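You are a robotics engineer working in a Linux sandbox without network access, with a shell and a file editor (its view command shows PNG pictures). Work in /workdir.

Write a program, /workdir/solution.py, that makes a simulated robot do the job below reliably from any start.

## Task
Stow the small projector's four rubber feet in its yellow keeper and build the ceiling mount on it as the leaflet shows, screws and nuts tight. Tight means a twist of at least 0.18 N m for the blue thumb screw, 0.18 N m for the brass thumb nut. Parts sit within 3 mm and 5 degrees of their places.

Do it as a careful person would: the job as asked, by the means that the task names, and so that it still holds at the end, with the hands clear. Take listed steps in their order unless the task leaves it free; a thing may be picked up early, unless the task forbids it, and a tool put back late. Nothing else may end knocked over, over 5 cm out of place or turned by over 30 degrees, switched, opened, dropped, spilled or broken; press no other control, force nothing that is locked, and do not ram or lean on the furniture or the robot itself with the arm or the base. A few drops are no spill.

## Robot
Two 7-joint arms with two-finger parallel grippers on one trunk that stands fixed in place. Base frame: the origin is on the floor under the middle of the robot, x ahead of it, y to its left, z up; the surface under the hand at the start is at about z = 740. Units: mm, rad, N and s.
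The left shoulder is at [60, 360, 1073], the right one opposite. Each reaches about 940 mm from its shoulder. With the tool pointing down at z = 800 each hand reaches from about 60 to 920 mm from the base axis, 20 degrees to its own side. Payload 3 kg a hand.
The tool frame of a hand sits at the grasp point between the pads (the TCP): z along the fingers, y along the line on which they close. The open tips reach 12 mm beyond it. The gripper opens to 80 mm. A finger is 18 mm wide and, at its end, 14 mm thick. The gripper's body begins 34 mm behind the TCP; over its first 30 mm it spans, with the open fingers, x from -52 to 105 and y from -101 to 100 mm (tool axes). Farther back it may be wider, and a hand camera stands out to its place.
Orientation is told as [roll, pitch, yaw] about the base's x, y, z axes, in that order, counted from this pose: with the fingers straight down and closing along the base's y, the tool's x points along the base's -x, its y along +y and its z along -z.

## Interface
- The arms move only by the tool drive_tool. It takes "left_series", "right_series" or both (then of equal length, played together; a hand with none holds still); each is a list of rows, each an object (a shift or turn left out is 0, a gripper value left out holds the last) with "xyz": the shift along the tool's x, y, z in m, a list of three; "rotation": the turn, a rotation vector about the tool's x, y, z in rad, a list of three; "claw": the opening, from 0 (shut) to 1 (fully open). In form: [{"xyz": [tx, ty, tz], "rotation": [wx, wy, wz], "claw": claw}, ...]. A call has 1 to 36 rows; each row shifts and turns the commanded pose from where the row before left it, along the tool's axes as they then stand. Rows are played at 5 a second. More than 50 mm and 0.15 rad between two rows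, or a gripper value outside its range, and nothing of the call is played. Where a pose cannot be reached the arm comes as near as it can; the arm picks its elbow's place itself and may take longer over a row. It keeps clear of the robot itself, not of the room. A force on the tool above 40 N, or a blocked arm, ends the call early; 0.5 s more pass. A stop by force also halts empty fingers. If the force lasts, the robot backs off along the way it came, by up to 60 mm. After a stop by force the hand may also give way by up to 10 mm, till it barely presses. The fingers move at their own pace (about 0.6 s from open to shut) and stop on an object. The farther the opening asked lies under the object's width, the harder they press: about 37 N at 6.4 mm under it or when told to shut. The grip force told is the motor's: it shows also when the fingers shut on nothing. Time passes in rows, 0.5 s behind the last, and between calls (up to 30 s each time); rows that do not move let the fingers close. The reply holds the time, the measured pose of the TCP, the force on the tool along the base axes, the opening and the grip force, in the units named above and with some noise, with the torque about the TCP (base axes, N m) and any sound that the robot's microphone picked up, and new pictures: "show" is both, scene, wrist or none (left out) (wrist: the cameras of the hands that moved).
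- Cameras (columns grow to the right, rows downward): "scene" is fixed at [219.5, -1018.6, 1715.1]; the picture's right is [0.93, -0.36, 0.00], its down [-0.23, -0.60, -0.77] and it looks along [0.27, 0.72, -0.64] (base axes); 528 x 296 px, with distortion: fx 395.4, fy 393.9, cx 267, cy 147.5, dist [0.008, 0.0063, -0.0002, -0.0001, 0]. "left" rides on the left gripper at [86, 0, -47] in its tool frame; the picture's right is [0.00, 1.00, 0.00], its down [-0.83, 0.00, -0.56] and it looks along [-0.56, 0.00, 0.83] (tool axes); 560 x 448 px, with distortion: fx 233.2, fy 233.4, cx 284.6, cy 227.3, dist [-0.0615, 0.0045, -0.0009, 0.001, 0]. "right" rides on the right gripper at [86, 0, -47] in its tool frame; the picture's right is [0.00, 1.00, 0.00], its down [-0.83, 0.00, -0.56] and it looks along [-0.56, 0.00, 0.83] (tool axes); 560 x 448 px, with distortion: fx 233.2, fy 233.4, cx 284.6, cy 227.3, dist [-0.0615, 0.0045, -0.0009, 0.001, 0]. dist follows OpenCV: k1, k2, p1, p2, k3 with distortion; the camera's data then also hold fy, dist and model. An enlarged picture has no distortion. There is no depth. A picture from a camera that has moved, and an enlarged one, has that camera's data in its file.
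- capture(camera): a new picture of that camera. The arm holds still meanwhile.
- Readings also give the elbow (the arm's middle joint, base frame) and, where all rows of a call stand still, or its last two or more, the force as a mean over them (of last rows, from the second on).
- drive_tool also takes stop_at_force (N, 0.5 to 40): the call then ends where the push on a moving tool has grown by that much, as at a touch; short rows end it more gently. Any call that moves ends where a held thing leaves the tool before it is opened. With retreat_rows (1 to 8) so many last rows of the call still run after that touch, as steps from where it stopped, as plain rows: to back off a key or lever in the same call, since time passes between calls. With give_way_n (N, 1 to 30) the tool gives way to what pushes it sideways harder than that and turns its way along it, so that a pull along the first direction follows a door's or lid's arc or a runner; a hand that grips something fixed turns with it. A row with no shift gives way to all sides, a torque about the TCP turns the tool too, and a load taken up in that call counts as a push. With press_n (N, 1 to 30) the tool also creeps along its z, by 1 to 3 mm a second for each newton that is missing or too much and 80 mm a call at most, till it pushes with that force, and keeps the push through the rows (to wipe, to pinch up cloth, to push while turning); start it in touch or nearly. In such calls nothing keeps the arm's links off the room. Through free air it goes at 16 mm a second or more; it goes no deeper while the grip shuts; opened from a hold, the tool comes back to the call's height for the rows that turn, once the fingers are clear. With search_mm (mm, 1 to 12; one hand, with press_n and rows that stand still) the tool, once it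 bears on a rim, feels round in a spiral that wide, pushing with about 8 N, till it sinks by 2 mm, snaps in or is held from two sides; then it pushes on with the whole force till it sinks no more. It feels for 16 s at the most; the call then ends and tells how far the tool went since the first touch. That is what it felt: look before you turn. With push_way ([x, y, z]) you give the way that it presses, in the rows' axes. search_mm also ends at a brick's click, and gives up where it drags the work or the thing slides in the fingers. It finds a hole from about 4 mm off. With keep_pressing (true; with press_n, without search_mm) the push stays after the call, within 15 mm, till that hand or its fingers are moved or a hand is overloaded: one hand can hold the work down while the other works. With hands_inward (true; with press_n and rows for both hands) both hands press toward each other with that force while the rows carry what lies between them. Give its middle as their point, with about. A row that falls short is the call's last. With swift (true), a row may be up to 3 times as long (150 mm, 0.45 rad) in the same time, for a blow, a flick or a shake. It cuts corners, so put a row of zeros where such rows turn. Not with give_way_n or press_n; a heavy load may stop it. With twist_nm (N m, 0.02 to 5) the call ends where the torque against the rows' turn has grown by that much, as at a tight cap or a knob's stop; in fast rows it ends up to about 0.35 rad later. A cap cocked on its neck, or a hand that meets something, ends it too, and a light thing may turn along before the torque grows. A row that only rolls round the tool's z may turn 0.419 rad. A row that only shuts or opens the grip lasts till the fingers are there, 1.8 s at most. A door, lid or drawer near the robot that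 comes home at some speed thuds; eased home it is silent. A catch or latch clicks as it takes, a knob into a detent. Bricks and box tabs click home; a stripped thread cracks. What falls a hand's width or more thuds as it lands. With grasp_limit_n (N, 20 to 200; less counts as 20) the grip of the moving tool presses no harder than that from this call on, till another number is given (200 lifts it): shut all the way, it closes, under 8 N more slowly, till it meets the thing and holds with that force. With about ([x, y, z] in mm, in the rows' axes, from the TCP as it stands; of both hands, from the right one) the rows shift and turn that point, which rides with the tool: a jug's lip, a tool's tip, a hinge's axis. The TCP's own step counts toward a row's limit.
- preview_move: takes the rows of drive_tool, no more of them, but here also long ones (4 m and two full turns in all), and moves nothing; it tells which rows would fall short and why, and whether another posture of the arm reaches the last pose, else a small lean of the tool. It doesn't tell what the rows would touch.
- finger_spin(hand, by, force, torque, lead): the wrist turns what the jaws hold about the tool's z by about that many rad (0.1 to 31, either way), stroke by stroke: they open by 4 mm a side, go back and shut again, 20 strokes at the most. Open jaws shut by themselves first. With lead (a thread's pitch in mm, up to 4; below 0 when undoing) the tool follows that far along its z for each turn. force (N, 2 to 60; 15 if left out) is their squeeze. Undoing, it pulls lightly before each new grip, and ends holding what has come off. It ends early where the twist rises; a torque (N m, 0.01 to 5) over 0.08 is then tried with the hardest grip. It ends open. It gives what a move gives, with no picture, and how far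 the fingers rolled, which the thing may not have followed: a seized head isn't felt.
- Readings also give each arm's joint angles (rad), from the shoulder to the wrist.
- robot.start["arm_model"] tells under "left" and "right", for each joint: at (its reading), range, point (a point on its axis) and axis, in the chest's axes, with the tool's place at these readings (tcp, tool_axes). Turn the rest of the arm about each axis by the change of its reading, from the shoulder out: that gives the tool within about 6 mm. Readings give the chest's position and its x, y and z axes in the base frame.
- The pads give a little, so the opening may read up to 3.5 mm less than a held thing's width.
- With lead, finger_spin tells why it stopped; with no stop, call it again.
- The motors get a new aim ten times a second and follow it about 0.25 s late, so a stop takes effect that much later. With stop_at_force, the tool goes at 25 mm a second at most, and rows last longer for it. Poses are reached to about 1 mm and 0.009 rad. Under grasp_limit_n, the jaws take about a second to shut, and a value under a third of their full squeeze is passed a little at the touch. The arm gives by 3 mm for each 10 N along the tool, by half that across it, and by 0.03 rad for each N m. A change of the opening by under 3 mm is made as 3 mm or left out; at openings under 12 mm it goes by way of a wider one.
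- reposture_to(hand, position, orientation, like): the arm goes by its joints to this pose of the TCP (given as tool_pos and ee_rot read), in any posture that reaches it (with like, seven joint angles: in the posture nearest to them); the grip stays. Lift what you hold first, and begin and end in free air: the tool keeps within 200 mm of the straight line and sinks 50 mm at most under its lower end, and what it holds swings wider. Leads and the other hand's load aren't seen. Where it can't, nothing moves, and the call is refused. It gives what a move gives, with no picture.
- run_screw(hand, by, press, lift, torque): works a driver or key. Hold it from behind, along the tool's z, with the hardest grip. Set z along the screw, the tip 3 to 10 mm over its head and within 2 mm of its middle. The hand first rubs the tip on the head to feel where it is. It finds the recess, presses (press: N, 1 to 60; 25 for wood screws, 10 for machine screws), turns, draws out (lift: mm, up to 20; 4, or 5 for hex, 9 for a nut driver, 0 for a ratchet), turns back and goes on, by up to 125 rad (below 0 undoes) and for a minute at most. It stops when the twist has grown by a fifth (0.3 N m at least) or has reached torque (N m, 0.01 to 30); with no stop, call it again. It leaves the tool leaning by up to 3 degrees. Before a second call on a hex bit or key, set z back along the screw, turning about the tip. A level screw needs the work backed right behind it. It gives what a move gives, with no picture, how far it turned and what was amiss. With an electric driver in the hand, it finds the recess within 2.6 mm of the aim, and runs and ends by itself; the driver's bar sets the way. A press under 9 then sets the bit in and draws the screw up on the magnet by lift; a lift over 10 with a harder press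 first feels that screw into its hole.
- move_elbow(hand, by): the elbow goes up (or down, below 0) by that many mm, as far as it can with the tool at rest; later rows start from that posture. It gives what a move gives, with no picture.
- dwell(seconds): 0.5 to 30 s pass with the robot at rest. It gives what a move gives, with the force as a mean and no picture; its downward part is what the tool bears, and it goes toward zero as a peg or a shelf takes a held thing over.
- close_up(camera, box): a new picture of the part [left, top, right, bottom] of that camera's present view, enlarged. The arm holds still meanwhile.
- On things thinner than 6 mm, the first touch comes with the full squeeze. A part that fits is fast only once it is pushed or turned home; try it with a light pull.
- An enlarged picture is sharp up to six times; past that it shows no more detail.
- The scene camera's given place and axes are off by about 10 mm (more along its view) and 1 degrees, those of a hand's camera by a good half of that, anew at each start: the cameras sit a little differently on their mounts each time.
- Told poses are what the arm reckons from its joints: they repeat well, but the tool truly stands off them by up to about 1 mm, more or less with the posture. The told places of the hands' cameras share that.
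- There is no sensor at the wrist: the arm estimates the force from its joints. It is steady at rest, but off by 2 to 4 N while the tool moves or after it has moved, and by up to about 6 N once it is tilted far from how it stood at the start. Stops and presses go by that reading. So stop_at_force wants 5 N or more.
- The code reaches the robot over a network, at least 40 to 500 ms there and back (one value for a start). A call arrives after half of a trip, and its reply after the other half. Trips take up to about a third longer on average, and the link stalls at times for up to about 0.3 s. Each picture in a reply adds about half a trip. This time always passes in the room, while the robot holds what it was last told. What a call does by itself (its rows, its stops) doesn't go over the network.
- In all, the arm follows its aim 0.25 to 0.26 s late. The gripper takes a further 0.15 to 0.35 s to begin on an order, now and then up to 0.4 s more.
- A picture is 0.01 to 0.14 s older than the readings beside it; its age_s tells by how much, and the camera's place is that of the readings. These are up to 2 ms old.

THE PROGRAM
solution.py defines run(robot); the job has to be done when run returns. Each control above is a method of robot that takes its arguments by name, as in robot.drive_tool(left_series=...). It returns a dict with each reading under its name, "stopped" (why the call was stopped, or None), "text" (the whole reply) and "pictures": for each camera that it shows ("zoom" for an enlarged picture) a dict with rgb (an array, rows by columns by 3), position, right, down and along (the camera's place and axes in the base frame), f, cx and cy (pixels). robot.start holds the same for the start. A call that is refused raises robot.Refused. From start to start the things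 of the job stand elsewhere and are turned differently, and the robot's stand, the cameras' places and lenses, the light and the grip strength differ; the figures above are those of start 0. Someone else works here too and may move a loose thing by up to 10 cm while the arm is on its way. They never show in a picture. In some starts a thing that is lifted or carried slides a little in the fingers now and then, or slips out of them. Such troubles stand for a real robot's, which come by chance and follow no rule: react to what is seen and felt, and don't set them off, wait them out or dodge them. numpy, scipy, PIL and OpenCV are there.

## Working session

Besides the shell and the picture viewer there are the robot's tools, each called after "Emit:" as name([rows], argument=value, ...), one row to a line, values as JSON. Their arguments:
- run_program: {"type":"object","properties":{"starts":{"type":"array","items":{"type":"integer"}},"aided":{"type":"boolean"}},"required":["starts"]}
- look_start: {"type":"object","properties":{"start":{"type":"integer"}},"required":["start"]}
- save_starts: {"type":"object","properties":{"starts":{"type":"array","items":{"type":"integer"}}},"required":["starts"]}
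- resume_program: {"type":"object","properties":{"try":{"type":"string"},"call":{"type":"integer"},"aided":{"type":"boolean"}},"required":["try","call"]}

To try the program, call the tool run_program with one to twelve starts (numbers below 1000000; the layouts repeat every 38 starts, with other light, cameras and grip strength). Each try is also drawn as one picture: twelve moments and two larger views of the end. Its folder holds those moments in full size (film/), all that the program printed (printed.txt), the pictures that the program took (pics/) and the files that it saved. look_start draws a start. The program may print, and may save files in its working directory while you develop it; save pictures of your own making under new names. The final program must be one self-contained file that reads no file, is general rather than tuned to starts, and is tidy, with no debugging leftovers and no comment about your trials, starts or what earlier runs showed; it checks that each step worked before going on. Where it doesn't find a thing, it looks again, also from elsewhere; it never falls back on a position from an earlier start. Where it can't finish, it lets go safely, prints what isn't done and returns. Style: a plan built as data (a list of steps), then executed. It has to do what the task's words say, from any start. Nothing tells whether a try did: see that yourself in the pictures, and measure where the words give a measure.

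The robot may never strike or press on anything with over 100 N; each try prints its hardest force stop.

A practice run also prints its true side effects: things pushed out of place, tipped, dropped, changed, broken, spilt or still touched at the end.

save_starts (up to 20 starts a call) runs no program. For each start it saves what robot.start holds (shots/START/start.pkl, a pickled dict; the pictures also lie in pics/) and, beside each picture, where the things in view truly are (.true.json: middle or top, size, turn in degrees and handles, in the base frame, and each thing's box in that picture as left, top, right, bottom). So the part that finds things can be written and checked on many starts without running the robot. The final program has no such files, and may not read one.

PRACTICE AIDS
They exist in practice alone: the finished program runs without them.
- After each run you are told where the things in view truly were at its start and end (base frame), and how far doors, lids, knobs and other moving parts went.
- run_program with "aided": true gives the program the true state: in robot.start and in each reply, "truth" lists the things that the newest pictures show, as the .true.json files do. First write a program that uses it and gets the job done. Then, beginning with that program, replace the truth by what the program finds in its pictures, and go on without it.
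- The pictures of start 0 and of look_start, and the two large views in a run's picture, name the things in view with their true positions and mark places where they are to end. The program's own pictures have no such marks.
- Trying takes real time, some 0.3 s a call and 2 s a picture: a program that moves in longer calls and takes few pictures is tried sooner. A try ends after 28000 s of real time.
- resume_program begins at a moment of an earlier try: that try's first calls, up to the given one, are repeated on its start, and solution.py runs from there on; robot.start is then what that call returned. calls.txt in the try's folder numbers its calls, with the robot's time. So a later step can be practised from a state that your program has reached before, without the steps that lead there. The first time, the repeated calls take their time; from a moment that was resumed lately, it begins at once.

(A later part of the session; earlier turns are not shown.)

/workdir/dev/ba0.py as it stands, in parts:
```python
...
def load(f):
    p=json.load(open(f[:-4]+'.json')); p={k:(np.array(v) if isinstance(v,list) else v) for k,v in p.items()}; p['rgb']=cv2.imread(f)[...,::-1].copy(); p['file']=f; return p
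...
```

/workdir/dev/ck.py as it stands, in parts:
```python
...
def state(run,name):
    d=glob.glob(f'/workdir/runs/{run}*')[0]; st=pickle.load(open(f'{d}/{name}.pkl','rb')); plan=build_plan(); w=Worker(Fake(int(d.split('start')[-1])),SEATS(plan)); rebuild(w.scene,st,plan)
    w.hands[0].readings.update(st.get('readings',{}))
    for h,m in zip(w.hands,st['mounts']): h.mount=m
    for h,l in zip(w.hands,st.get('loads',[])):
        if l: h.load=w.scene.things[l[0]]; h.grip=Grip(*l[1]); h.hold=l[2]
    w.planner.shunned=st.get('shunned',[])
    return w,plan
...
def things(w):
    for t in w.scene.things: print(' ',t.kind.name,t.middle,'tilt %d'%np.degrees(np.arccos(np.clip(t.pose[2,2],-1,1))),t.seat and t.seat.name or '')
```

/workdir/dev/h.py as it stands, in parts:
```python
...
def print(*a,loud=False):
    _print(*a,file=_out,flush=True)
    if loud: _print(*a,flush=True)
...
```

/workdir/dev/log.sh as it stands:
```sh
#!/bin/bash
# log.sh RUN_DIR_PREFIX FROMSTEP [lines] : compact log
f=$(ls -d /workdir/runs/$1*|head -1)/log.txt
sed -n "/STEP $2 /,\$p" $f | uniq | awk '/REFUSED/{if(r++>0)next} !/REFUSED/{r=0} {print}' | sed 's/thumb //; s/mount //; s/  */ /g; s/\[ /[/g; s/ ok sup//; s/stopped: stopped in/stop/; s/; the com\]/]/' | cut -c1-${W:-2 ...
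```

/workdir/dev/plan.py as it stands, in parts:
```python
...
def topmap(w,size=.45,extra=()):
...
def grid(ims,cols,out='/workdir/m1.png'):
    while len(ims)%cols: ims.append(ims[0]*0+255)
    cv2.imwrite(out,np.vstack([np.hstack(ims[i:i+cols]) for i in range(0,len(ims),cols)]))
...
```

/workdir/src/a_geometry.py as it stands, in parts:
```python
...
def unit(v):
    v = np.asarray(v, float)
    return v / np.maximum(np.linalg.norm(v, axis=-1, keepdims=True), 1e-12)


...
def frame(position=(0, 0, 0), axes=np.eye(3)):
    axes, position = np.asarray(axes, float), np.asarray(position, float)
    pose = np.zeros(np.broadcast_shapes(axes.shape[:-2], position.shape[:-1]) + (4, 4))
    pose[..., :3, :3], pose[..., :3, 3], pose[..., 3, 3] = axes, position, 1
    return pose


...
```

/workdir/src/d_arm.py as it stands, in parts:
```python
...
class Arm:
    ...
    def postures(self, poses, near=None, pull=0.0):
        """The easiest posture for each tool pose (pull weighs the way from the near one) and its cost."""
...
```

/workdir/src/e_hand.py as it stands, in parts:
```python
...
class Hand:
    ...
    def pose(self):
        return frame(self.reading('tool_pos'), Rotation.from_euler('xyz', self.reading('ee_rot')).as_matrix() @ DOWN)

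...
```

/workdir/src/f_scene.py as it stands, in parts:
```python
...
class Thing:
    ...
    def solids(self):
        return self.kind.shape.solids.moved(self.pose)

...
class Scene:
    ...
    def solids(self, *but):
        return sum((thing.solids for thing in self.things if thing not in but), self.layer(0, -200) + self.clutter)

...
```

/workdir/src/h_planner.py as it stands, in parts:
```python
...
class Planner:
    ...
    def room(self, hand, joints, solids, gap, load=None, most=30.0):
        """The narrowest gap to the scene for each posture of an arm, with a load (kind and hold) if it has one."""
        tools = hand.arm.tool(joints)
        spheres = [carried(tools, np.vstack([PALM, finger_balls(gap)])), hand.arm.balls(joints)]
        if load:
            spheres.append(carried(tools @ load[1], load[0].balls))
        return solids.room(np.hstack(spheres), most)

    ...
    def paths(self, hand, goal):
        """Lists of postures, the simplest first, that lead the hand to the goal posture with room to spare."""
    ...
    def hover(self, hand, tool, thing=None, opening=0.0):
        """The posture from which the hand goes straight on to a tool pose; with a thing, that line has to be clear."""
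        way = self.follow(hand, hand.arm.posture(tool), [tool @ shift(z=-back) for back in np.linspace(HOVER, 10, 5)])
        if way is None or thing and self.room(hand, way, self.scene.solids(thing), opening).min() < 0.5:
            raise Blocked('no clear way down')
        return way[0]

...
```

```bash
cd /workdir; W=200 bash dev/log.sh 043_start27 10 50; echo; W=200 bash dev/log.sh 043_start27 0 22
```

```text
STEP 10 gather 
 transfer spacer right [482. 45. 749.] -> [395. 180. 739.] STOP lean [14, 14] w 16.7 cpu 57
 fit#39 sight spacer FAIL sup 0.01/0.09 n 174 d [10.4 1.22 0.72] rot 0.1
 SETBACK sb1 call 295: the spacer is not seen where it should be @ gather>pick>sight
 fit#40 look_about nut 0.85 n 668 d [0.73 1.22 0.97] rot 1.0
 fit#41 look_about spacer 0.76 n 577 d [0.23 1.14 0.67] rot 0.3
 find#12 spacer x1 4v 1s 0.77(480,143,749 0°)
 PULL left [656.44 104.04 739.72] -> [624.74 94.08 739.72] 7 deg cpu 60
 fit#42 measure_projector projector 0.77 n 517 d [0.19 0.47 -0.22] rot 0.2
 gap 25.3 grip 26.9
 fit#43 locate_projector projector 0.38/0.65 n 1541 d [3.08 5.79 -0.09] rot 2.8
 projector moved by 12.2
 PULL left [627.57 100.37 739.35] -> [626.03 92.28 739.35] 6 deg cpu 66
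 fit#44 measure_projector projector 0.77 n 528 d [0.13 -0.01 0.23] rot 0.0
 gap 25.5 grip 26.9
 fit#45 locate_projector projector 0.65 n 1538 d [-1.65 -1.39 -0.23] rot 1.9
 projector moved by 6.2
 transfer drop post left [862. 201. 782.] -> [905. 450. 739.] STOP lean [30, 29] w 50.0 cpu 70
 SETBACK sb2 call 358: the left arm finds no clear path @ gather>pick>hover_over>travel>follow_path
 transfer drop post left [862. 201. 782.] -> [485. 510. 739.] STOP lean [30, 29] w 50.0 cpu 72
 SETBACK sb3 call 358: the left arm finds no clear path @ gather>pick>hover_over>travel>follow_path
 transfer drop post left [862. 201. 782.] -> [905. 450. 739.] STOP lean [30, 29] w 50.0 cpu 75
 SETBACK sb4 call 358: the left arm finds no clear path @ gather>pick>hover_over>travel>follow_path
 transfer drop post left [862. 201. 782.] -> [485. 510. 739.] STOP lean [30, 29] w 50.0 cpu 77
 SETBACK sb5 call 358: the left arm finds no clear path @ gather>pick>hover_over>travel>follow_path
 transfer drop post left [862. 201. 782.] -> [905. 450. 739.] STOP lean [30, 29] w 50.0 cpu 79
 SETBACK sb6 call 358: the left arm finds no clear path @ gather>pick>hover_over>travel>follow_path
 transfer drop post left [862. 201. 782.] -> [485. 510. 739.] STOP lean [30, 29] w 50.0 cpu 81
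 SETBACK sb7 call 358: the left arm finds no clear path @ gather>pick>hover_over>travel>follow_path
 transfer drop post left [862. 201. 782.] -> [905. 450. 739.] STOP lean [30, 29] w 50.0 cpu 83
 SETBACK sb8 call 358: the left arm finds no clear path @ gather>pick>hover_over>travel>follow_path
 transfer drop post left [862. 201. 782.] -> [485. 510. 739.] STOP lean [30, 29] w 50.0 cpu 85
 SETBACK sb9 call 358: the left arm finds no clear path @ gather>pick>hover_over>travel>follow_path
ENOUGH at 10 t 531 cpu 85 | pull | 10:spacer is not seen where it should be | pull | pull | 10:left arm finds no clear path | 10:left arm finds no clear path | 10:left arm finds no clear path | 10:lef

STEP 0 find_things 
 calibrated 7 7 [0.03 3.66 -12.44 -0.32 0.16 0.19] [686.54 79.55 738.98] -1.16
 calibrated 7 7 [-0.81 0.3 -2.04 0.16 0.27 0.28] [686.58 79.76 739.75] -1.37
 find#1 leaflet x1 60v 6s 0.51(935,92,868 0°) 0.48(996,81,871 0°)
 find#2 disc x1 60v 2s 0.78(819,-197,763 0°)
 find#3 arm x2 60v 4s 0.82(665,428,751 19°) 0.81(543,288,763 0°)
 find#4 drop post x1 60v 3s 0.88(861,200,782 0°)
 find#5 screw tray x1 60v 6s 0.78(638,-182,755 0°) 0.35(555,327,754 0°)
 find#6 arm tray x1 60v 2s 0.75(554,323,752 0°)
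 find#7 post stand x1 60v 1s 0.74(824,327,747 0°)
 find#8 locking pin x1 60v 1s 0.74(603,-234,763 89°)
 find#9 screw x4 60v 4s 0.77(677,-315,751 90°) 0.77(624,-113,759 90°) 0.75(860,95,749 90°) 0.74(584,-320,752 90°)
 find#10 nut x2 60v 2s 0.86(436,-14,747 0°) 0.86(430,-137,747 0°)
 find#11 spacer x4 60v 7s 0.81(636,-206,756 0°) 0.81(515,-80,748 0°) 0.76(481,45,748 0°) 0.76(524,99,748 0°) 0.45(921,-16,751 129°)
== checkpoint step 1 call 124 t 165.8 cpu 45
STEP 1 draw_near 
 transfer spacer right [525. 100. 748.] -> [440. -285. 739.] STOP lean [44, 45] w 16.7 cpu 46
 fit#1 sight spacer 0.92 n 164 d [0.29 0.56 0.2 ] rot 0.6
 gap 15.0 grip 27.2
 fit#2 measure_hold spacer 0.90 n 141 d [-0.35 -0.09 0.17] rot 1.5
 fit#3 measure_hold spacer 0.87 n 141 d [-0.01 0.06 -0.03] rot 0.1
 lowered touch [-0.3 -0.04 0.43] [1. -1. 1.6]
```

```bash
cd /workdir; grep -h -B1 -A6 'pushed' runs/043_start37/log.txt | cut -c1-130 | grep 'pushed\|sits\|SETB' | head -20; for r in 23 35; do echo == $r; W=900 bash dev/log.sh 043_start$r 32 200 | grep 'strokes\|SETB\|STEP\|sits\|grip' | head -24; done
```

```text
   sits True out 3.09 aside 0.35 angle 1.0
   pushed left dz 2.76 xy [0.58 0.22] z 854.0 [-10.3   7.1  26.5] [ 0.41  0.55  0.11  1.89 -0.09  0.71 -0.21]
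   sits True out 3.28 aside 0.30 angle 1.0
 SETBACK sb1 call 153: the rubber foot does not go home @ press>press_home
   sits True out 2.06 aside 0.69 angle 15.7
   pushed left dz 2.82 xy [ 0.25 -0.53] z 853.8 [-10.9   7.6  32.3] [ 0.28  0.57  0.25  1.88 -0.21  0.72 -1.71]
   sits True out 1.99 aside 0.75 angle 14.7
 SETBACK sb2 call 166: the rubber foot does not go home @ press>press_home
   sits True out 1.15 aside 0.79 angle 15.4
   pushed left dz 2.35 xy [0.99 0.61] z 853.6 [-9.6  8.7 30.1] [ 0.56  0.55 -0.04  1.89  0.04  0.7   1.28]
   sits True out 1.12 aside 0.84 angle 13.8
 SETBACK sb3 call 180: the rubber foot does not go home @ press>press_home
   sits True out 1.09 aside 0.75 angle 1.5
   pushed left dz 0.03 xy [-1.24  1.02] z 850.9 [-13.5  11.4  33.6] [ 0.1   0.61  0.44  1.88 -0.37  0.74 -3.17]
   sits True out 0.33 aside 0.51 angle 0.2
   sits False out 7.00 aside 194.33 angle 0.0
   pushed right dz 0.02 xy [1.07 0.83] z 850.9 [-6.4 -2.9 17.4] [ 0.49  0.64  0.12  1.74 -0.12  0.78 -0.1 ]
   sits True out 1.01 aside 0.35 angle 0.4
   sits False out 7.00 aside 174.82 angle 0.0
   pushed right dz -0.42 xy [0.75 0.94] z 850.7 [-4.9 -3.7 17.1] [ 0.45  0.59  0.11  1.83 -0.11  0.74 -0.14]
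== 23
STEP 32 tighten nut 1 on its stud
 sits True out 6.79 aside 0.36 angle 0.8
 strokes 46 -10/-30 -20/-19 -24/-11 -38/-21 -28/-18 -15/-18 -20/-26 -13/-19 -12/-22 -15/-13 -21/-24 -21/-19 -19/-12 -12/-24 -23/-25 -27/-20 -10/-31 *-24/-14 -30/-18 -16/-20 -20/-15 -11/-24 -17/-10 -17/-18 -6/-6 *-21/-22 -8/-12 *-15/-24 -37/-14 -15/-21 *-11/-17 *-9/-32 *-6/-33 *-8/-15 *-5/-10 *-12/-21 *-11/-23 *-12/-19 *-7/-8 *-7/-20 *-3/-11 *-6/-14 *-11/-5 *-9/-24 *-8/-18 *-8/-21 [1.5 0.7 2.2]
 SETBACK sb2 call 1257: the nut does not get tight @ tighten>screw_down
 sits True out 1.40 aside 0.77 angle 0.8
 strokes 5 *-6/-16 *-6/-24 *-4/-20 *-7/-13 *-3/-19 [2.2 0.7 -1.4]
 sits True out 0.50 aside 0.16 angle 1.0
STEP 33 tighten nut 2 on its stud
 sits True out 6.50 aside 0.35 angle 0.9
 strokes 43 -14/-22 -17/-8 -28/-10 -37/-23 -7/-24 -24/-14 -17/-15 -24/-15 0/-13 *-15/-18 -17/-19 -12/-10 -28/-13 -25/-19 -18/-25 -14/-11 -12/-23 -17/-16 -21/-15 -29/-27 -19/-15 -23/-14 -12/-4 -26/-19 -13/-23 -9/-10 -24/-22 -2/-19 *-13/-27 -24/-19 *0/-23 *-7/-21 *-10/-17 *-7/-14 *-8/-11 *-9/-20 *-7/-21 *-11/-10 *-8/-14 *-11/-12 *-9/-19 *-8/-18 *-6/-14 [0.5 -0.5 0.2]
 sits True out 0.77 aside 0.43 angle 1.2
STEP 34 place the drop post in the clevis
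 sits False out -134.60 aside 297.57 angle 82.5
 gap 30.0 grip 22.6
 sits True out 0.05 aside 0.30 angle 0.4
STEP 35 place the locking pin through the post
 sits False out 341.55 aside 139.08 angle 86.5
 gap 16.3 grip 23.0
 sits True out 0.50 aside 0.67 angle 2.2
STEP 36 inspect 
 sits True out 0.15 aside 1.08 angle 1.6
 sits True out -0.02 aside 0.69 angle 0.6
 sits True out 0.12 aside 1.50 angle 0.6
 sits False out 0.05 aside 2.92 angle 0.5
== 35
STEP 32 tighten nut 1 on its stud
 sits True out 6.51 aside 0.18 angle 1.2
 strokes 44 31/5 *19/22 *20/12 *23/23 *15/18 17/21 25/29 3/13 17/18 14/-2 22/25 7/18 15/10 27/19 *22/13 16/19 12/19 30/15 *17/21 27/24 *21/15 24/21 32/19 *16/33 24/34 7/19 25/24 15/21 27/7 *18/10 *26/4 *21/18 *28/20 *25/27 *29/16 *26/11 *30/19 *25/30 *30/27 *30/24 *31/12 *29/29 *33/14 *36/23 [0.3 -0.4 -0.2]
 sits True out 0.68 aside 0.20 angle 1.3
STEP 33 tighten nut 2 on its stud
 sits True out 6.39 aside 0.14 angle 0.8
 strokes 46 27/22 *18/22 28/17 *20/24 35/20 *18/21 17/29 14/4 20/21 9/11 26/21 29/35 *22/29 23/16 35/22 *22/20 8/12 27/18 18/18 34/16 *20/28 14/23 22/28 26/2 27/23 25/19 15/21 30/36 *21/31 19/27 *34/26 *24/34 *27/20 *30/26 *27/20 *29/24 *33/15 *35/21 *34/35 *37/25 *33/37 *36/19 *39/26 *26/10 *30/24 *37/20 [1. -0.3 0.5]
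 SETBACK sb2 call 1555: the nut does not get tight @ tighten>screw_down
 sits True out 1.65 aside 0.84 angle 1.5
 strokes 1 *40/19 [0.7 -1.1 -2.2]
 SETBACK sb3 call 1574: the nut could not be turned @ tighten>screw_down>roll
 sits True out 1.39 aside 0.67 angle 0.6
 strokes 15 *45/19 *42/44 *32/25 *35/25 *30/20 *39/25 *31/23 *34/18 *22/21 *29/32 *30/13 *31/27 *29/28 *27/28 *23/23 [1.3 0.4 0.4]
 SETBACK sb4 call 1717: the nut does not get tight @ tighten>screw_down
 sits True out 1.44 aside 0.66 angle 0.8
 strokes 3 *35/13 *33/14 *34/23 [0.8 0.5 0.6]
 sits True out 0.43 aside 0.18 angle 0.6
STEP 34 place the drop post in the clevis
 sits False out -111.37 aside 378.79 angle 49.3
 gap 50.2 grip 23.3
 sits True out 0.08 aside 0.61 angle 0.3
STEP 35 place the locking pin through the post
 sits False out 88.65 aside 360.93 angle 1.4
 gap 16.0 grip 23.3
```

```bash
cd /workdir; cat > dev/t.py <<'E'
exec(open('/workdir/dev/plan.py').read())
w,plan=state('043_start27','sb2')
things(w)
h=w.hands[0]; P=w.planner; sc=w.scene
tool=P.shunned[-1]; print(tool.round(2)); print('start',h.joints,h.pose[:3,3])
goal=P.hover(h,tool); print('goal',goal,h.arm.tool(goal).round(2))
S=sc.solids(None)
print('ends',P.room(h,np.array([h.joints,goal]),S,h.gap),h.gap)
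for t in sc.things:
    r=P.room(h,goal[None],t.solids,h.gap)[0]
    if r<30: print(t.kind.name,r,P.room(h,goal[None],t.solids,59)[0],t.middle)
grid([topmap(w,.7,)],1)
E
python dev/t.py; W=160 bash dev/log.sh 043_start23 36 30;  W=300 bash dev/log.sh 043_start33 26 12
```

```text
  projector [622.47  79.91 786.34] tilt 0 
  rubber foot [557.91  18.05 829.67] tilt 0 rubber foot 1 in the keeper
  rubber foot [664.56   1.03 829.67] tilt 0 rubber foot 4 in the keeper
  rubber foot [629.01   6.7  829.67] tilt 0 rubber foot 3 in the keeper
  rubber foot [593.46  12.38 829.67] tilt 0 rubber foot 2 in the keeper
  leaflet [935.55  92.33 868.51] tilt 0 
  mount disc [ 819.47 -197.46  763.18] tilt 0 
  mount arm [665.06 428.24 751.45] tilt 19 
  mount arm [543.62 288.6  763.51] tilt 0 
  drop post [861.63 200.93 782.28] tilt 0 
  screw tray [ 638.54 -182.5   755.24] tilt 0 
  arm tray [554.63 323.04 752.21] tilt 0 
  post stand [824.41 327.02 747.25] tilt 0 
  locking pin [ 603.07 -234.49  763.1 ] tilt 89 
  thumb screw [ 677.63 -315.13  751.96] tilt 90 
  thumb screw [ 624.56 -113.83  759.88] tilt 90 
  thumb screw [860.23  95.03 749.86] tilt 90 
  thumb screw [ 584.7  -320.17  752.52] tilt 90 
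  thumb nut [437.6  -13.09 748.08] tilt 0 
  thumb nut [ 430.47 -137.79  747.73] tilt 0 
  spacer [ 636.37 -206.27  756.7 ] tilt 0 
  spacer [515.79 -79.6  749.44] tilt 0 
  spacer [ 439.75 -285.41  749.  ] tilt 0 
  spacer [480.08 143.33 749.71] tilt 0 
[[ -0.02   1.     0.01 861.05]
 [  0.87   0.02  -0.5  226.68]
 [ -0.5    0.    -0.87 823.69]
 [  0.     0.     0.     1.  ]]
start [ 0.48  0.18 -0.12  1.89  0.5   0.99  1.67] [ 625.3   81.4 1075.1]
goal [-0.2   1.2   0.49  0.79  0.08  1.19 -1.59] [[ -0.02   1.     0.01 860.24]
 [  0.87   0.02  -0.5  261.71]
 [ -0.5    0.    -0.87 884.29]
 [  0.     0.     0.     1.  ]]
ends [30.    2.37] 37.4
leaflet 2.3667492732470983 2.3667492732470983 [935.55  92.33 868.51]
STEP 36 inspect 
 fit#216 inspect projector 0.62 n 1005 d [-0.29 -0.06 0.38] rot 0.3
 fit#217 inspect rubber foot 0.70 n 272 d [1.04 -0.26 0.15] rot 1.6
 sits True out 0.15 aside 1.08 angle 1.6
 fit#218 inspect rubber foot 0.71 n 241 d [0.68 -0.09 -0.02] rot 0.6
 sits True out -0.02 aside 0.69 angle 0.6
 fit#219 inspect rubber foot 0.63/0.69 n 204 d [1.4 0.54 0.12] rot 0.6
 sits True out 0.12 aside 1.50 angle 0.6
 fit#220 inspect rubber foot 0.55/0.75 n 217 d [2.85 0.65 0.05] rot 0.5
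 sits False out 0.05 aside 2.92 angle 0.5
 SETBACK sb3 call 1570: the rubber foot has left its place @ inspect
 fit#221 locate_projector projector 0.74 n 794 d [0.12 -0.04 -0.3 ] rot 0.2
 projector moved by 0.7
 find#15 rubber foot x1 4v 10s 0.76(544,35,831 6°) 0.45(601,165,826 82°)
STEP 8 place rubber foot 4 in the keeper
 sits True out 1.32 aside 2.62 angle 6.7
 fit#222 confirm rubber foot 0.64/0.65 n 191 d [0.09 0.14 0.3 ] rot 0.4
 sits True out 1.63 aside 2.76 angle 7.1
STEP 9 press rubber foot 4 in the keeper
 fit#223 measure_projector projector 0.59 n 499 d [0.37 0.2 0.26] rot 0.1
 fit#224 measure_seated rubber foot 0.68/0.91 n 58 d [1.33 -0.03 -2.13] rot 0.2
 sits True out 0.87 aside 1.33 angle 0.2
 pushed left dz -0.06 xy [-0.22 0.26] z 850.6 [-8.4 7.8 24.2] [0.19 0.47 0.4 2.09 -0.31 0.63 -3.12]
 fit#225 measure_projector projector 0.64 n 531 d [0.03 -0.2 -0.21] rot 0.0
 fit#226 measure_seated rubber foot 0.90 n 58 d [1.09 -0.02 0.33] rot 0.2
 sits True out 0.33 aside 1.09 angle 0.2
STEP 36 inspect 
 fit#227 inspect projector 0.66 n 994 d [-0.41 0.05 0.24] rot 0.2
 fit#228 inspect rubber foot 0.75 n 214 d [-0.33 0.37 -0.12] rot 0.7
 sits True out 0.03 aside 0.72 angle 1.9
STEP 26 tighten screw 2 in its socket
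 fit#150 measure_projector projector 0.73/0.74 n 394 d [-0.94 1.13 -0.57] rot 0.2
 fit#151 measure_site spacer UNCLEAR sup 0.60/0.79 n 11 d [0.26 0.26 0. ] rot 0.0
 fit#152 measure_seated screw 0.80 n 117 d [0.26 -0.04 0.91] rot 0.4
 sits True out 4.11 aside 0.26 angle 0.4
 strokes 21 -2/5 1/-3 -6/-1 -6/-3 -4/6 -8/-3 -1/-1 0/-1 -3/0 9/0 0/-7 0/-2 1/4 -1/-4 -6/4 -1/3 1/-12 3/0 0/2 6/-1 *25/6 [0.9 0.5 -0.5]
 SETBACK sb3 call 865: the screw could not be turned @ tighten>screw_down>roll
 fit#153 locate_projector projector 0.35/0.75 n 992 d [8.76 5.74 -0.57] rot 0.6
 projector moved by 11.8
 fit#154 measure_projector projector 0.62/0.63 n 451 d [-0.13 0.86 0.37] rot 0.1
 fit#155 measure_site spacer 0.74 n 26 d [0.31 -0.02 0.01] rot 0.0
 fit#156 measure_seated screw 0.67/0.76 n 116 d [-0.34 0.82 -2.59] rot 0.4
```

```bash
cd /workdir; for f in runs/03[5-9]*/log.txt runs/04*/log.txt; do echo -n "$(echo $f | sed 's/runs.//; s/.log.txt//; s/_start/ /') "; grep -h 'find#.* leaflet' $f | sed 's/ *find#[0-9]* leaflet x1//; s/ 0°//g; s/,8[67][0-9]//g' | tr '\n' '|'; echo; done | awk 'NF>3' | sort -k2,2n; sed -n 1,251p src/c_vision.py | sed -n '/^def fit/,/^def calibrate/p'
```

```text
042 0  60v 10s 0.52(908,12) 0.37(827,30)|
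042 1  60v 3s 0.70(968,15)|
035 2  60v 4s 0.72(940,31)|
042 2  60v 11s 0.71(939,32)|
035 3  60v 4s 0.78(940,78)|
042 3  60v 3s 0.76(939,77)|
042 4  60v 3s 0.80(916,141)|
040 5  60v 4s 0.68(976,120)|
035 6  60v 4s 0.78(940,-59)|
042 6  60v 3s 0.79(941,-60)|
035 7  60v 4s 0.71(989,93)|
038 8  60v 3s 0.69(939,76)|
042 8  60v 3s 0.70(940,80)|
038 10  60v 3s 0.69(939,30)|
042 10  60v 3s 0.75(938,31)|
040 13  60v 5s 0.66(993,132)|
038 14  60v 3s 0.73(975,120)|
038 17  60v 3s 0.72(941,-5)|
039 18  60v 4s 0.78(979,28)|
039 19  60v 4s 0.71(938,-22)|
039 20  60v 4s 0.66(1043,-64)|
039 22  60v 4s 0.74(939,31)|
041 23  60v 4s 0.64(942,80)|
042 23  60v 4s 0.68(942,80)|
043 23  60v 4s 0.73(940,81)|
041 25  60v 6s 0.63(990,27)|
042 25  60v 4s 0.64(990,28)|
043 25  60v 5s 0.56(992,27)|
041 26  60v 5s 0.68(992,82)|
041 27  60v 7s 0.52(991,83)|
042 27  60v 25s 0.49(998,81) 0.46(932,93)| 2v 3s 0.68(994,79) 0.26(849,123)|
043 27  60v 6s 0.51(935,92) 0.48(996,81)|
041 28  60v 5s 0.69(987,20)|
041 29  60v 5s 0.68(940,129)|
041 30  60v 4s 0.74(939,-21)|
040 31  60v 4s 0.72(991,-18)|
040 32  60v 6s 0.63(1042,104)|
041 33  60v 6s 0.66(934,-18)|
042 33  60v 11s 0.69(934,-17)|
043 33  60v 3s 0.72(935,-16)|
043 34  60v 5s 0.61(985,-34)|
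043 35  60v 3s 0.71(990,29)|
043 36  60v 3s 0.71(938,32)|
043 37  60v 4s 0.61(983,46)|
def fit(shape, pose, views, spread, blockers=Solids(), search=0.0, reach=1.5, play=0.25, axes=np.eye(3)):
    """Fit a model's pose to the edges in some views.

    spread: how far (mm and rad, along and about the axes) the truth may be from the given pose; search: the radius in mm
    of a first search for the whole outline; reach: the radius of the search for each edge; play: how far
    the views may disagree in mm.
    """
    first = pose
    pivot = apply(inverse(pose), np.mean([apply(pose, shape.solids.poses[:, :3, 3].mean(0))], axis=0))
    basis = np.kron(np.eye(2), axes)
    prior = basis @ np.diag(1 / np.asarray(spread, float) ** 2) @ basis.T

    def moved(pose, twist):
        centre = apply(pose, pivot)
        return frame(centre) @ from_twist(twist) @ frame(-centre) @ pose

    if search:
        matrix, pull = prior[:3, :3] * 0.25, np.zeros(3)
        for view in views:
            points, tangents = view.edges(shape, pose, blockers)
            if len(points) > 12:
                world = apply(pose, points)
                scale = view.scale(world.mean(0))
                found = view.best_shift(*view.normals(world, tangents @ pose[:3, :3].T), search * scale)
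                rate = pixel_rates(view, world.mean(0)[None], world.mean(0))[0, :, :3]
                weight = 1 / (1 + 0.3 * scale) ** 2
                matrix, pull = matrix + weight * rate.T @ rate, pull + weight * rate.T @ found
        pose = frame(np.linalg.solve(matrix, pull)) @ pose

    drift = np.zeros((len(views), 3))
    size = 6 + drift.size
    for stage, share in enumerate((1.0, 0.7, 0.45, 0.25, 0.1, 0.0)):
        if stage in (0, 2, 4):
            seen = [view.edges(shape, frame(d) @ pose, blockers) for view, d in zip(views, drift)]
        centre = apply(pose, pivot)
        rates, offsets, weights, widths = [], [], [], []
        held = np.eye(size) / play ** 2
        held[:6, :6] = prior
        for k, (view, (points, tangents)) in enumerate(zip(views, seen)):
            if len(points) > 5:
                world = apply(pose, points) + drift[k]
                pixels, normals = view.normals(world, tangents @ pose[:3, :3].T)
                width = max(max(reach * share, SHAPE_DOUBT) * view.scale(world.mean(0)), 2.0 + 1.5 * share)
                offset, weight = view.match(pixels, normals, width)
                rate, own = np.zeros((len(world), size)), slice(6 + 3 * k, 9 + 3 * k)
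                rate[:, :6] = np.einsum('ni,nij->nj', normals, pixel_rates(view, world, centre))
                rate[:, own] = rate[:, :3]
                deep = (world.mean(0) - view.eye) * SIZE_DOUBT / (np.linalg.norm(world.std(0)) + 1)
                held[own, own] = np.linalg.inv(play ** 2 * np.eye(3) + np.outer(deep, deep))
                rates.append(rate), offsets.append(offset), weights.append(weight)
                widths.append(np.full(len(world), width))
        if not rates:
            return Fit(first, 0.0, 0, prior)
        rates, offsets, weights, widths = (np.concatenate(a) for a in (rates, offsets, weights, widths))
        gone = np.r_[centre - apply(first, pivot), to_twist(pose @ inverse(first))[3:], drift.ravel()]
        step = np.zeros(size)
        for soft in (0.6, 0.45, 0.35, 0.3):
            trust = weights / (1 + ((offsets - rates @ step) / (soft * widths)) ** 2) ** 2 / (1 + (widths / 3) ** 2)
            matrix = rates.T @ (rates * trust[:, None]) + held
            step = np.linalg.solve(matrix, rates.T @ (trust * offsets) - held @ gone)
        pose, drift = moved(pose, step[:6]), drift + step[6:].reshape(-1, 3)
    support = np.mean(np.minimum(weights / 0.5, 1) * np.exp(-0.5 * ((offsets - rates @ step) / (0.55 * widths)) ** 2))
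    return Fit(pose, support, len(offsets), np.linalg.inv(np.linalg.inv(matrix)[:6, :6]))


def calibrate(shape, pose, views):
```

```bash
cd /workdir; sed -n '852,868p' runs/043_start33/calls.txt; grep -n 'STOP:' runs/043_start3[345]/log.txt | cut -c1-200; W=300 bash dev/log.sh 043_start33 26 22 | tail -11;  W=200 bash dev/log.sh 043_start35 33 40 | grep -v strokes | sed -n 5,22p; python - <<'E'
import pickle
s=pickle.load(open('/workdir/runs/043_start33/sb3.pkl','rb'));print({k:v for k,v in s['readings'].items() if k in('text',)})
E
```

```text
852 1348.3 s drive_tool
853 1349.4 s drive_tool
854 1350.4 s drive_tool
855 1351.4 s drive_tool
856 1353.6 s drive_tool
857 1355.9 s drive_tool
858 1356.9 s drive_tool
859 1357.9 s drive_tool
860 1359.1 s drive_tool
861 1360.3 s drive_tool
862 1361.3 s drive_tool
863 1362.8 s drive_tool
864 1364.9 s drive_tool
865 1366.7 s drive_tool
866 1369.5 s reposture_to
867 1372.5 s reposture_to
868 1375.5 s reposture_to
runs/043_start33/log.txt:84:   [251 reposture_to STOP: stopped (left hand): the held thing left the tool; the commanded pose is now the measured one] [-2.3 -0.1  2.1]
runs/043_start33/log.txt:111:   [317 drive_tool STOP: stopped in row 7 (left hand): the force on the tool passed its limit at 40 N (the readings are from after the stop); the commanded pose is now the
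runs/043_start33/log.txt:414:   [1189 drive_tool STOP: stopped in row 8 (left hand): it sank and bears again, or is held from two sides; the commanded pose is now the measured one] [0.6 0.  2.1]
runs/043_start34/log.txt:56:   [205 drive_tool STOP: stopped in row 15 (left hand): the force on the tool passed its limit at 52 N (the readings are from after the stop); the commanded pose is now the
runs/043_start35/log.txt:32:   [143 drive_tool STOP: stopped in row 15 (left hand): the force on the tool passed its limit at 42 N (the readings are from after the stop); the commanded pose is now the
runs/043_start35/log.txt:378:   [1045 drive_tool STOP: stopped in row 8 (right hand): it sank and bears again, or is held from two sides; the commanded pose is now the measured one] [-0.5  2.  -0.7]
 fit#156 measure_seated screw 0.67/0.76 n 116 d [-0.34 0.82 -2.59] rot 0.4
 sits True out 0.61 aside 0.89 angle 0.4
 strokes 3 *22/4 *16/-11 *22/3 [0.4 -0.3 1.2]
 fit#157 measure_projector projector 0.76 n 443 d [0.34 -0.4 0.19] rot 0.1
 fit#158 measure_site spacer 0.81 n 26 d [0.04 -0.14 0.01] rot 0.0
 fit#159 measure_seated screw 0.77 n 117 d [-0.12 0.65 0.18] rot 0.3
 sits True out 0.18 aside 0.66 angle 0.3
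== checkpoint step 27 call 918 t 1441.3 cpu 95
STEP 27 tighten screw 3 in its socket
 fit#160 measure_projector projector 0.65 n 413 d [0.12 -0.04 -0.44] rot 0.2
 fit#161 measure_site spacer 0.81 n 18 d [-0.27 -0.44 0. ] rot 0.0
 sits True out 6.39 aside 0.14 angle 0.8
 SETBACK sb2 call 1555: the nut does not get tight @ tighten>screw_down
 fit#199 measure_projector projector 0.55 n 445 d [0.13 0.2 0.17] rot 0.1
 fit#200 measure_site arm 0.91 n 56 d [-0.03 0.12 0.03] rot 0.0
 fit#201 measure_seated nut 0.28/0.68 n 165 d [-0.7 -0.46 -4.35] rot 1.5
 sits True out 1.65 aside 0.84 angle 1.5
 SETBACK sb3 call 1574: the nut could not be turned @ tighten>screw_down>roll
 fit#202 locate_projector projector 0.20/0.75 n 963 d [34.15 0.72 -0.81] rot 4.5
 projector moved by 42.5
 fit#203 measure_projector projector 0.60/0.61 n 507 d [-0.17 0.14 0.83] rot 0.1
 fit#204 measure_site arm 0.80 n 51 d [0.04 -0.02 -0. ] rot 0.0
 fit#205 measure_seated nut 0.34/0.70 n 165 d [-0.23 0.63 -4.61] rot 0.6
 sits True out 1.39 aside 0.67 angle 0.6
 SETBACK sb4 call 1717: the nut does not get tight @ tighten>screw_down
 fit#206 measure_projector projector 0.70 n 474 d [-0.13 -0.17 0.06] rot 0.0
 fit#207 measure_site arm 0.84 n 59 d [-0.36 0.02 0.01] rot 0.0
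 fit#208 measure_seated nut 0.29/0.73 n 165 d [0.47 0.47 -4.56] rot 0.8
 sits True out 1.44 aside 0.66 angle 0.8
{'text': "t: 1366.7\nleft_tool_pos: [380.1, 469.7, 1100.2]\nleft_ee_rot: [0.002, 0.0, 0.0]\nleft_ft_force: [-0.2, 0.8, 0.3]\nleft_ft_torque: [0.02, 0.08, -0.04]\nleft_finger_gap: 32.2\nleft_grip_force: 0.1\nleft_joint angles: [-0.208, -0.695, -0.106, 2.63, -0.073, 1.203, -0.262]\nleft_elbow: [-78.1, 340.0, 1368.1]\nright_tool_pos: [595.2, -91.7, 930.0]\nright_ee_rot: [0.0, 0.002, 0.612]\nright_ft_force: [1.0, 1.0, -0.3]\nright_ft_torque: [-0.08, -0.01, -0.03]\nright_finger_gap: 35.0\nright_grip_force: 0.0\nright_joint angles: [0.431, 0.325, 0.035, 2.019, -0.016, 0.799, -0.138]\nright_elbow: [221.1, -283.0, 1346.0]\nright joints allow a turn about the tool's z of: [2.793, -4.014]\nchest position: [0.1, 0.1, 1073.1]\nchest axes: [[1.0, 0.0, 0.0], [0.0, 1.0, 0.0], [0.0, 0.0, 1.0]]\nstops so far: 1, the hardest at 40 N"}
```

```bash
cd /workdir; cat > dev/t.py <<'E'
exec(open('/workdir/dev/plan.py').read())
w,plan=state('043_start27','sb2')
h=w.hands[0]; P=w.planner; sc=w.scene
tool=P.shunned[-1]
goal=P.hover(h,tool)
S=sc.solids(None)
pose=h.arm.tool(goal)
lines = unit(np.array([-pose[:3, 2], Z, Z + X, Z - X, Z + Y, Z - Y,-X,Y]))[:, None] * np.arange(10, 61, 10)[:, None]
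found, cost = h.arm.postures(frame(lines.reshape(-1, 3)) @ pose, goal, 2.0)
print(cost.reshape(-1,6)); print(P.room(h,found,S,h.gap).reshape(-1,6)); print(found[23],goal)
_room=P.room
def room(hand,joints,*a,**k):
    r=_room(hand,joints,*a,**k)
    if len(joints)>36: print(len(joints),r[-60::3].round(1))
    return r
P.room=room
print(len(list(P.paths(h,goal))))
E
python dev/t.py; cat src/d_arm.py
```

```text
[[1.9  1.9  1.94 2.02 2.15 2.32]
 [1.91 1.94 1.99 2.08 2.23 2.43]
 [ inf  inf  inf  inf  inf  inf]
 [0.73 0.33 0.35 0.47 0.6  0.74]
 [1.94 1.98 2.07 2.2  2.37 2.62]
 [1.92 1.93 1.98 2.06 2.19 2.36]
 [0.5  0.32 0.49 0.68 0.89 1.11]
 [1.97 2.04 2.15 2.31 2.51 2.8 ]]
[[  0.32  -1.7   -3.72  -5.74  -6.09  -4.98]
 [ -2.13  -6.6  -11.08 -15.52 -17.56 -12.05]
 [ 30.    30.    30.    30.    30.    30.  ]
 [  5.     7.66  10.31  13.01  17.19  21.94]
 [  1.66   0.98   0.29  -0.34   0.55   2.61]
 [ -3.3   -8.94 -14.58 -20.22 -24.25 -20.7 ]
 [ 10.57  18.8   27.03  30.    30.    30.  ]
 [  5.85   9.36  13.    18.28  25.    30.  ]]
[-0.3   0.91  0.49  1.22  0.16  1.06 -1.62] [-0.2   1.2   0.49  0.79  0.08  1.19 -1.59]
84 [30.  30.  30.  30.  30.  30.  30.  30.  30.  30.  29.3 25.2 17.9 11.2  5.9  1.9 -0.8 -2.  -1.8  0.1]
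86 [ 30.   30.   30.   30.   30.   30.   30.   30.   30.   30.   30.   19.6   9.9   1.8  -4.8  -8.9 -11.3 -12.1 -11.4  -8.9]
84 [30.  30.  30.  30.  30.  30.  30.  30.  30.  30.  29.3 25.2 17.9 11.2  5.9  1.9 -0.8 -2.  -1.8  0.1]
86 [ 30.   30.   30.   30.   30.   30.   30.   30.   30.   30.   30.   19.6   9.9   1.8  -4.8  -8.9 -11.3 -12.1 -11.4  -8.9]
88 [ 30.   30.   30.   30.   30.   30.   30.   30.   30.   30.   27.5  21.6  17.8  14.5  10.8   8.2   6.9   6.8   7.  -18.2]
84 [30.  30.  30.  30.  30.  30.  30.  30.  30.  30.  29.3 25.2 17.9 11.2  5.9  1.9 -0.8 -2.  -1.8  0.1]
88 [ 30.   30.   30.   30.   30.   30.   30.   30.   30.   30.   27.5  21.6  17.8  14.5  10.8   8.2   6.9   6.8   7.  -18.2]
98 [30.  30.  30.  30.  30.  30.  30.  30.  30.  30.  30.  30.  30.  30.  30.  30.  30.  30.  -3.6 -8.9]
84 [30.  30.  30.  30.  30.  30.  30.  30.  30.  30.  29.3 25.2 17.9 11.2  5.9  1.9 -0.8 -2.  -1.8  0.1]
98 [30.  30.  30.  30.  30.  30.  30.  30.  30.  30.  30.  30.  30.  30.  30.  30.  30.  30.  -3.6 -8.9]
97 [30.  30.  30.  30.  30.  30.  30.  30.  30.  30.  30.  30.  30.  30.  30.  30.  30.  30.  -3.6 -8.9]
97 [30.  30.  30.  30.  30.  30.  30.  30.  30.  30.  30.  30.  30.  30.  30.  30.  30.  30.  -3.6 -8.9]
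120 [30.  30.  30.  30.  30.  30.  30.  30.  30.  30.  30.  30.  30.  30.  30.  30.  30.  30.  -3.6 -8.9]
96 [30.  30.  30.  30.  30.  30.  30.  30.  30.  30.  30.  30.  30.  29.6 25.6 22.9 21.9 10.4  4.6  2.3]
96 [30.  30.  30.  30.  30.  30.  30.  30.  30.  30.  30.  30.  30.  29.6 25.6 22.9 21.9 10.4  4.6  2.3]
96 [30.  30.  30.  30.  30.  30.  30.  30.  30.  30.  30.  30.  30.  29.6 25.6 22.9 21.9 10.4  4.6  2.3]
96 [30.  30.  30.  30.  30.  30.  30.  30.  30.  30.  30.  30.  30.  29.6 25.6 22.9 21.9 10.4  4.6  2.3]
100 [30.  30.  30.  30.  30.  30.  30.  30.  30.  30.  30.  30.  30.  30.  30.  18.5 21.9 10.4  4.6  2.3]
96 [30.  30.  30.  30.  30.  30.  30.  30.  30.  30.  30.  30.  30.  29.6 25.6 22.9 21.9 10.4  4.6  2.3]
100 [30.  30.  30.  30.  30.  30.  30.  30.  30.  30.  30.  30.  30.  30.  30.  18.5 21.9 10.4  4.6  2.3]
103 [30.  30.  30.  30.  30.  30.  30.  30.  30.  30.  30.  30.  30.  30.  30.  14.3 21.9 10.4  4.6  2.3]
96 [30.  30.  30.  30.  30.  30.  30.  30.  30.  30.  30.  30.  30.  29.6 25.6 22.9 21.9 10.4  4.6  2.3]
103 [30.  30.  30.  30.  30.  30.  30.  30.  30.  30.  30.  30.  30.  30.  30.  14.3 21.9 10.4  4.6  2.3]
104 [30.  30.  30.  30.  30.  30.  30.  30.  30.  30.  30.  30.  30.  30.  30.  14.3 21.9 10.4  4.6  2.3]
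105 [30.  30.  30.  30.  30.  30.  30.  30.  30.  30.  30.  30.  30.  30.  30.  14.3 21.9 10.4  4.6  2.3]
128 [30.  30.  30.  30.  30.  30.  30.  30.  30.  30.  30.  30.  30.  30.  30.  14.3 21.9 10.4  4.6  2.3]
0
# -------------------------------------------------------------------------------------------- kinematics

def spin(axis, angle, v):
    c, s = np.cos(angle)[..., None], np.sin(angle)[..., None]
    return v * c + np.cross(axis, v) * s + axis * (v @ axis)[..., None] * (1 - c)


def angle_about(axis, a, b):
    return np.arctan2(np.cross(a, b) @ axis, dot(a, b) - (a @ axis) * (b @ axis))


def two_turns(first, second, p, q):
    """Both pairs of angles about two square axes that take p to q (second, then first); NaN where none does."""
    a, b = q @ first, p @ second
    rest = dot(p, p) - a * a - b * b
    rest = np.sqrt(np.where(rest >= 0, rest, np.nan)) * np.reshape([1, -1], (2,) + (1,) * rest.ndim)
    middle = a[..., None] * first + b[..., None] * second + rest[..., None] * np.cross(first, second)
    return angle_about(first, middle, q), angle_about(second, p, middle)


class Arm:
    """A seven-joint arm whose first three axes meet in the shoulder and whose fifth and sixth in the wrist."""

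    def __init__(self, model, chest):
        self.zero = np.array(model['at'])
        self.low, self.high = np.array(model['range']).T
        self.points, self.axes = apply(chest, model['point']), unit(model['axis']) @ chest[:3, :3].T
        self.tool_at_zero = chest @ frame(model['tcp'], np.array(model['tool_axes']).T)
        self.shoulder, self.elbow, self.wrist = self.points[[1, 3, 5]]
        self.easy = np.array([0, 0.3, 0, 1.8, 0, 1.1, (self.low[6] + self.high[6]) / 2])

    def links(self, joints):
        """How each link has moved from the model's posture."""
        poses = [np.eye(4)]
        for k, (point, axis) in enumerate(zip(self.points, self.axes)):
            axes = rotation(axis, joints[..., k] - self.zero[k])
            poses.append(poses[-1] @ frame(point - axes @ point, axes))
        return poses[1:]

    def tool(self, joints):
        return self.links(joints)[6] @ self.tool_at_zero

    def balls(self, joints):
        """Spheres round the forearm and the wrist (postures x spheres x 4)."""
        links = self.links(joints)
        groups = [(3, [self.elbow + share * (self.wrist - self.elbow) for share in (0, 0.25, 0.5, 0.75)], 85),
                  (4, [self.wrist + side * self.axes[5] for side in (-80, -40, 0, 40, 80)], 60)]
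        found = [(np.array(points) @ np.swapaxes(links[k][:, :3, :3], 1, 2) + links[k][:, None, :3, 3], radius)
                 for k, points, radius in groups]
        return np.hstack([np.dstack([points, np.full(points.shape[:2], radius)]) for points, radius in found])

    def strain(self, joints):
        """A cost that grows towards the joints' limits and the stretched elbow; infinite beyond them."""
        room = np.minimum(joints - self.low, self.high - joints)
        room[..., 3] = np.minimum(room[..., 3], joints[..., 3] - 0.58)
        cost = (np.maximum(0.45 - room, 0) ** 2 @ [12, 12, 12, 30, 12, 12, 12]
                + (joints - self.easy) ** 2 @ [0.1, 0.05, 0.15, 0.03, 0.12, 0.03, 0.05])
        return np.where((room > 0.06).all(-1), cost, np.inf)

    def postures(self, poses, near=None, pull=0.0):
        """The easiest posture for each tool pose (pull weighs the way from the near one) and its cost."""
        e, s, w = self.axes, self.shoulder, self.wrist
        moves = poses @ inverse(self.tool_at_zero)
        last = np.linspace(self.low[6] + 0.1, self.high[6] - 0.1, np.clip(10000 // (len(poses) + 1), 56, 560)) - self.zero[6]
        shoulder = ((s - moves[:, :3, 3])[:, None] @ moves[:, :3, :3])
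        shoulder = spin(e[6], last, shoulder - self.points[6]) + self.points[6] - w
        upper, fore = s - self.elbow, w - self.elbow
        bend = (upper @ upper + fore @ fore - dot(shoulder, shoulder)) / (2 * np.linalg.norm(upper) * np.linalg.norm(fore))
        fourth = wrap(angle_about(e[3], fore, -upper) + np.pi - np.arccos(np.where(np.abs(bend) < 1, bend, np.nan)))
        fifth, sixth = two_turns(e[4], e[5], shoulder, spin(e[3], -fourth, upper) - fore)
        outer = self.in_range(np.stack(np.broadcast_arrays(fourth, fifth, sixth, last), -1), 3)
        valid = ((outer > self.low[3:]) & (outer < self.high[3:])).all(-1)
        which, outer = np.nonzero(valid)[1], outer[valid]
        seen = []
        for v in e[2], e[1]:
            for k in range(3, 7):
                v = spin(e[k], self.zero[k] - outer[:, k - 3], v)
            seen.append((moves[which, :3, :3] @ v[..., None])[..., 0])
        first, second = two_turns(e[0], e[1], np.broadcast_to(e[2], seen[0].shape), seen[0])
        third = angle_about(e[2], e[1], spin(e[1], -second, spin(e[0], -first, seen[1])))
        inner = self.in_range(np.stack([first, second, third], -1), 0).reshape(-1, 3)
        joints, which = np.c_[inner, np.vstack([outer, outer])], np.r_[which, which]
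        cost = self.strain(joints) + (pull * ((joints - near) ** 2).sum(-1) if pull else 0)
        order = np.argsort(-np.nan_to_num(cost, nan=np.inf, posinf=np.inf))
        best, costs = np.tile(self.easy, (len(poses), 1)), np.full(len(poses), np.inf)
        order = order[np.isfinite(cost[order])]
        best[which[order]], costs[which[order]] = joints[order], cost[order]
        return best, costs

    def posture(self, pose):
        return self.postures(pose[None])[0][0]

    def in_range(self, changes, first):
        span = slice(first, first + changes.shape[-1])
        middle = (self.low[span] + self.high[span]) / 2
        return middle + wrap(self.zero[span] + changes - middle)
```

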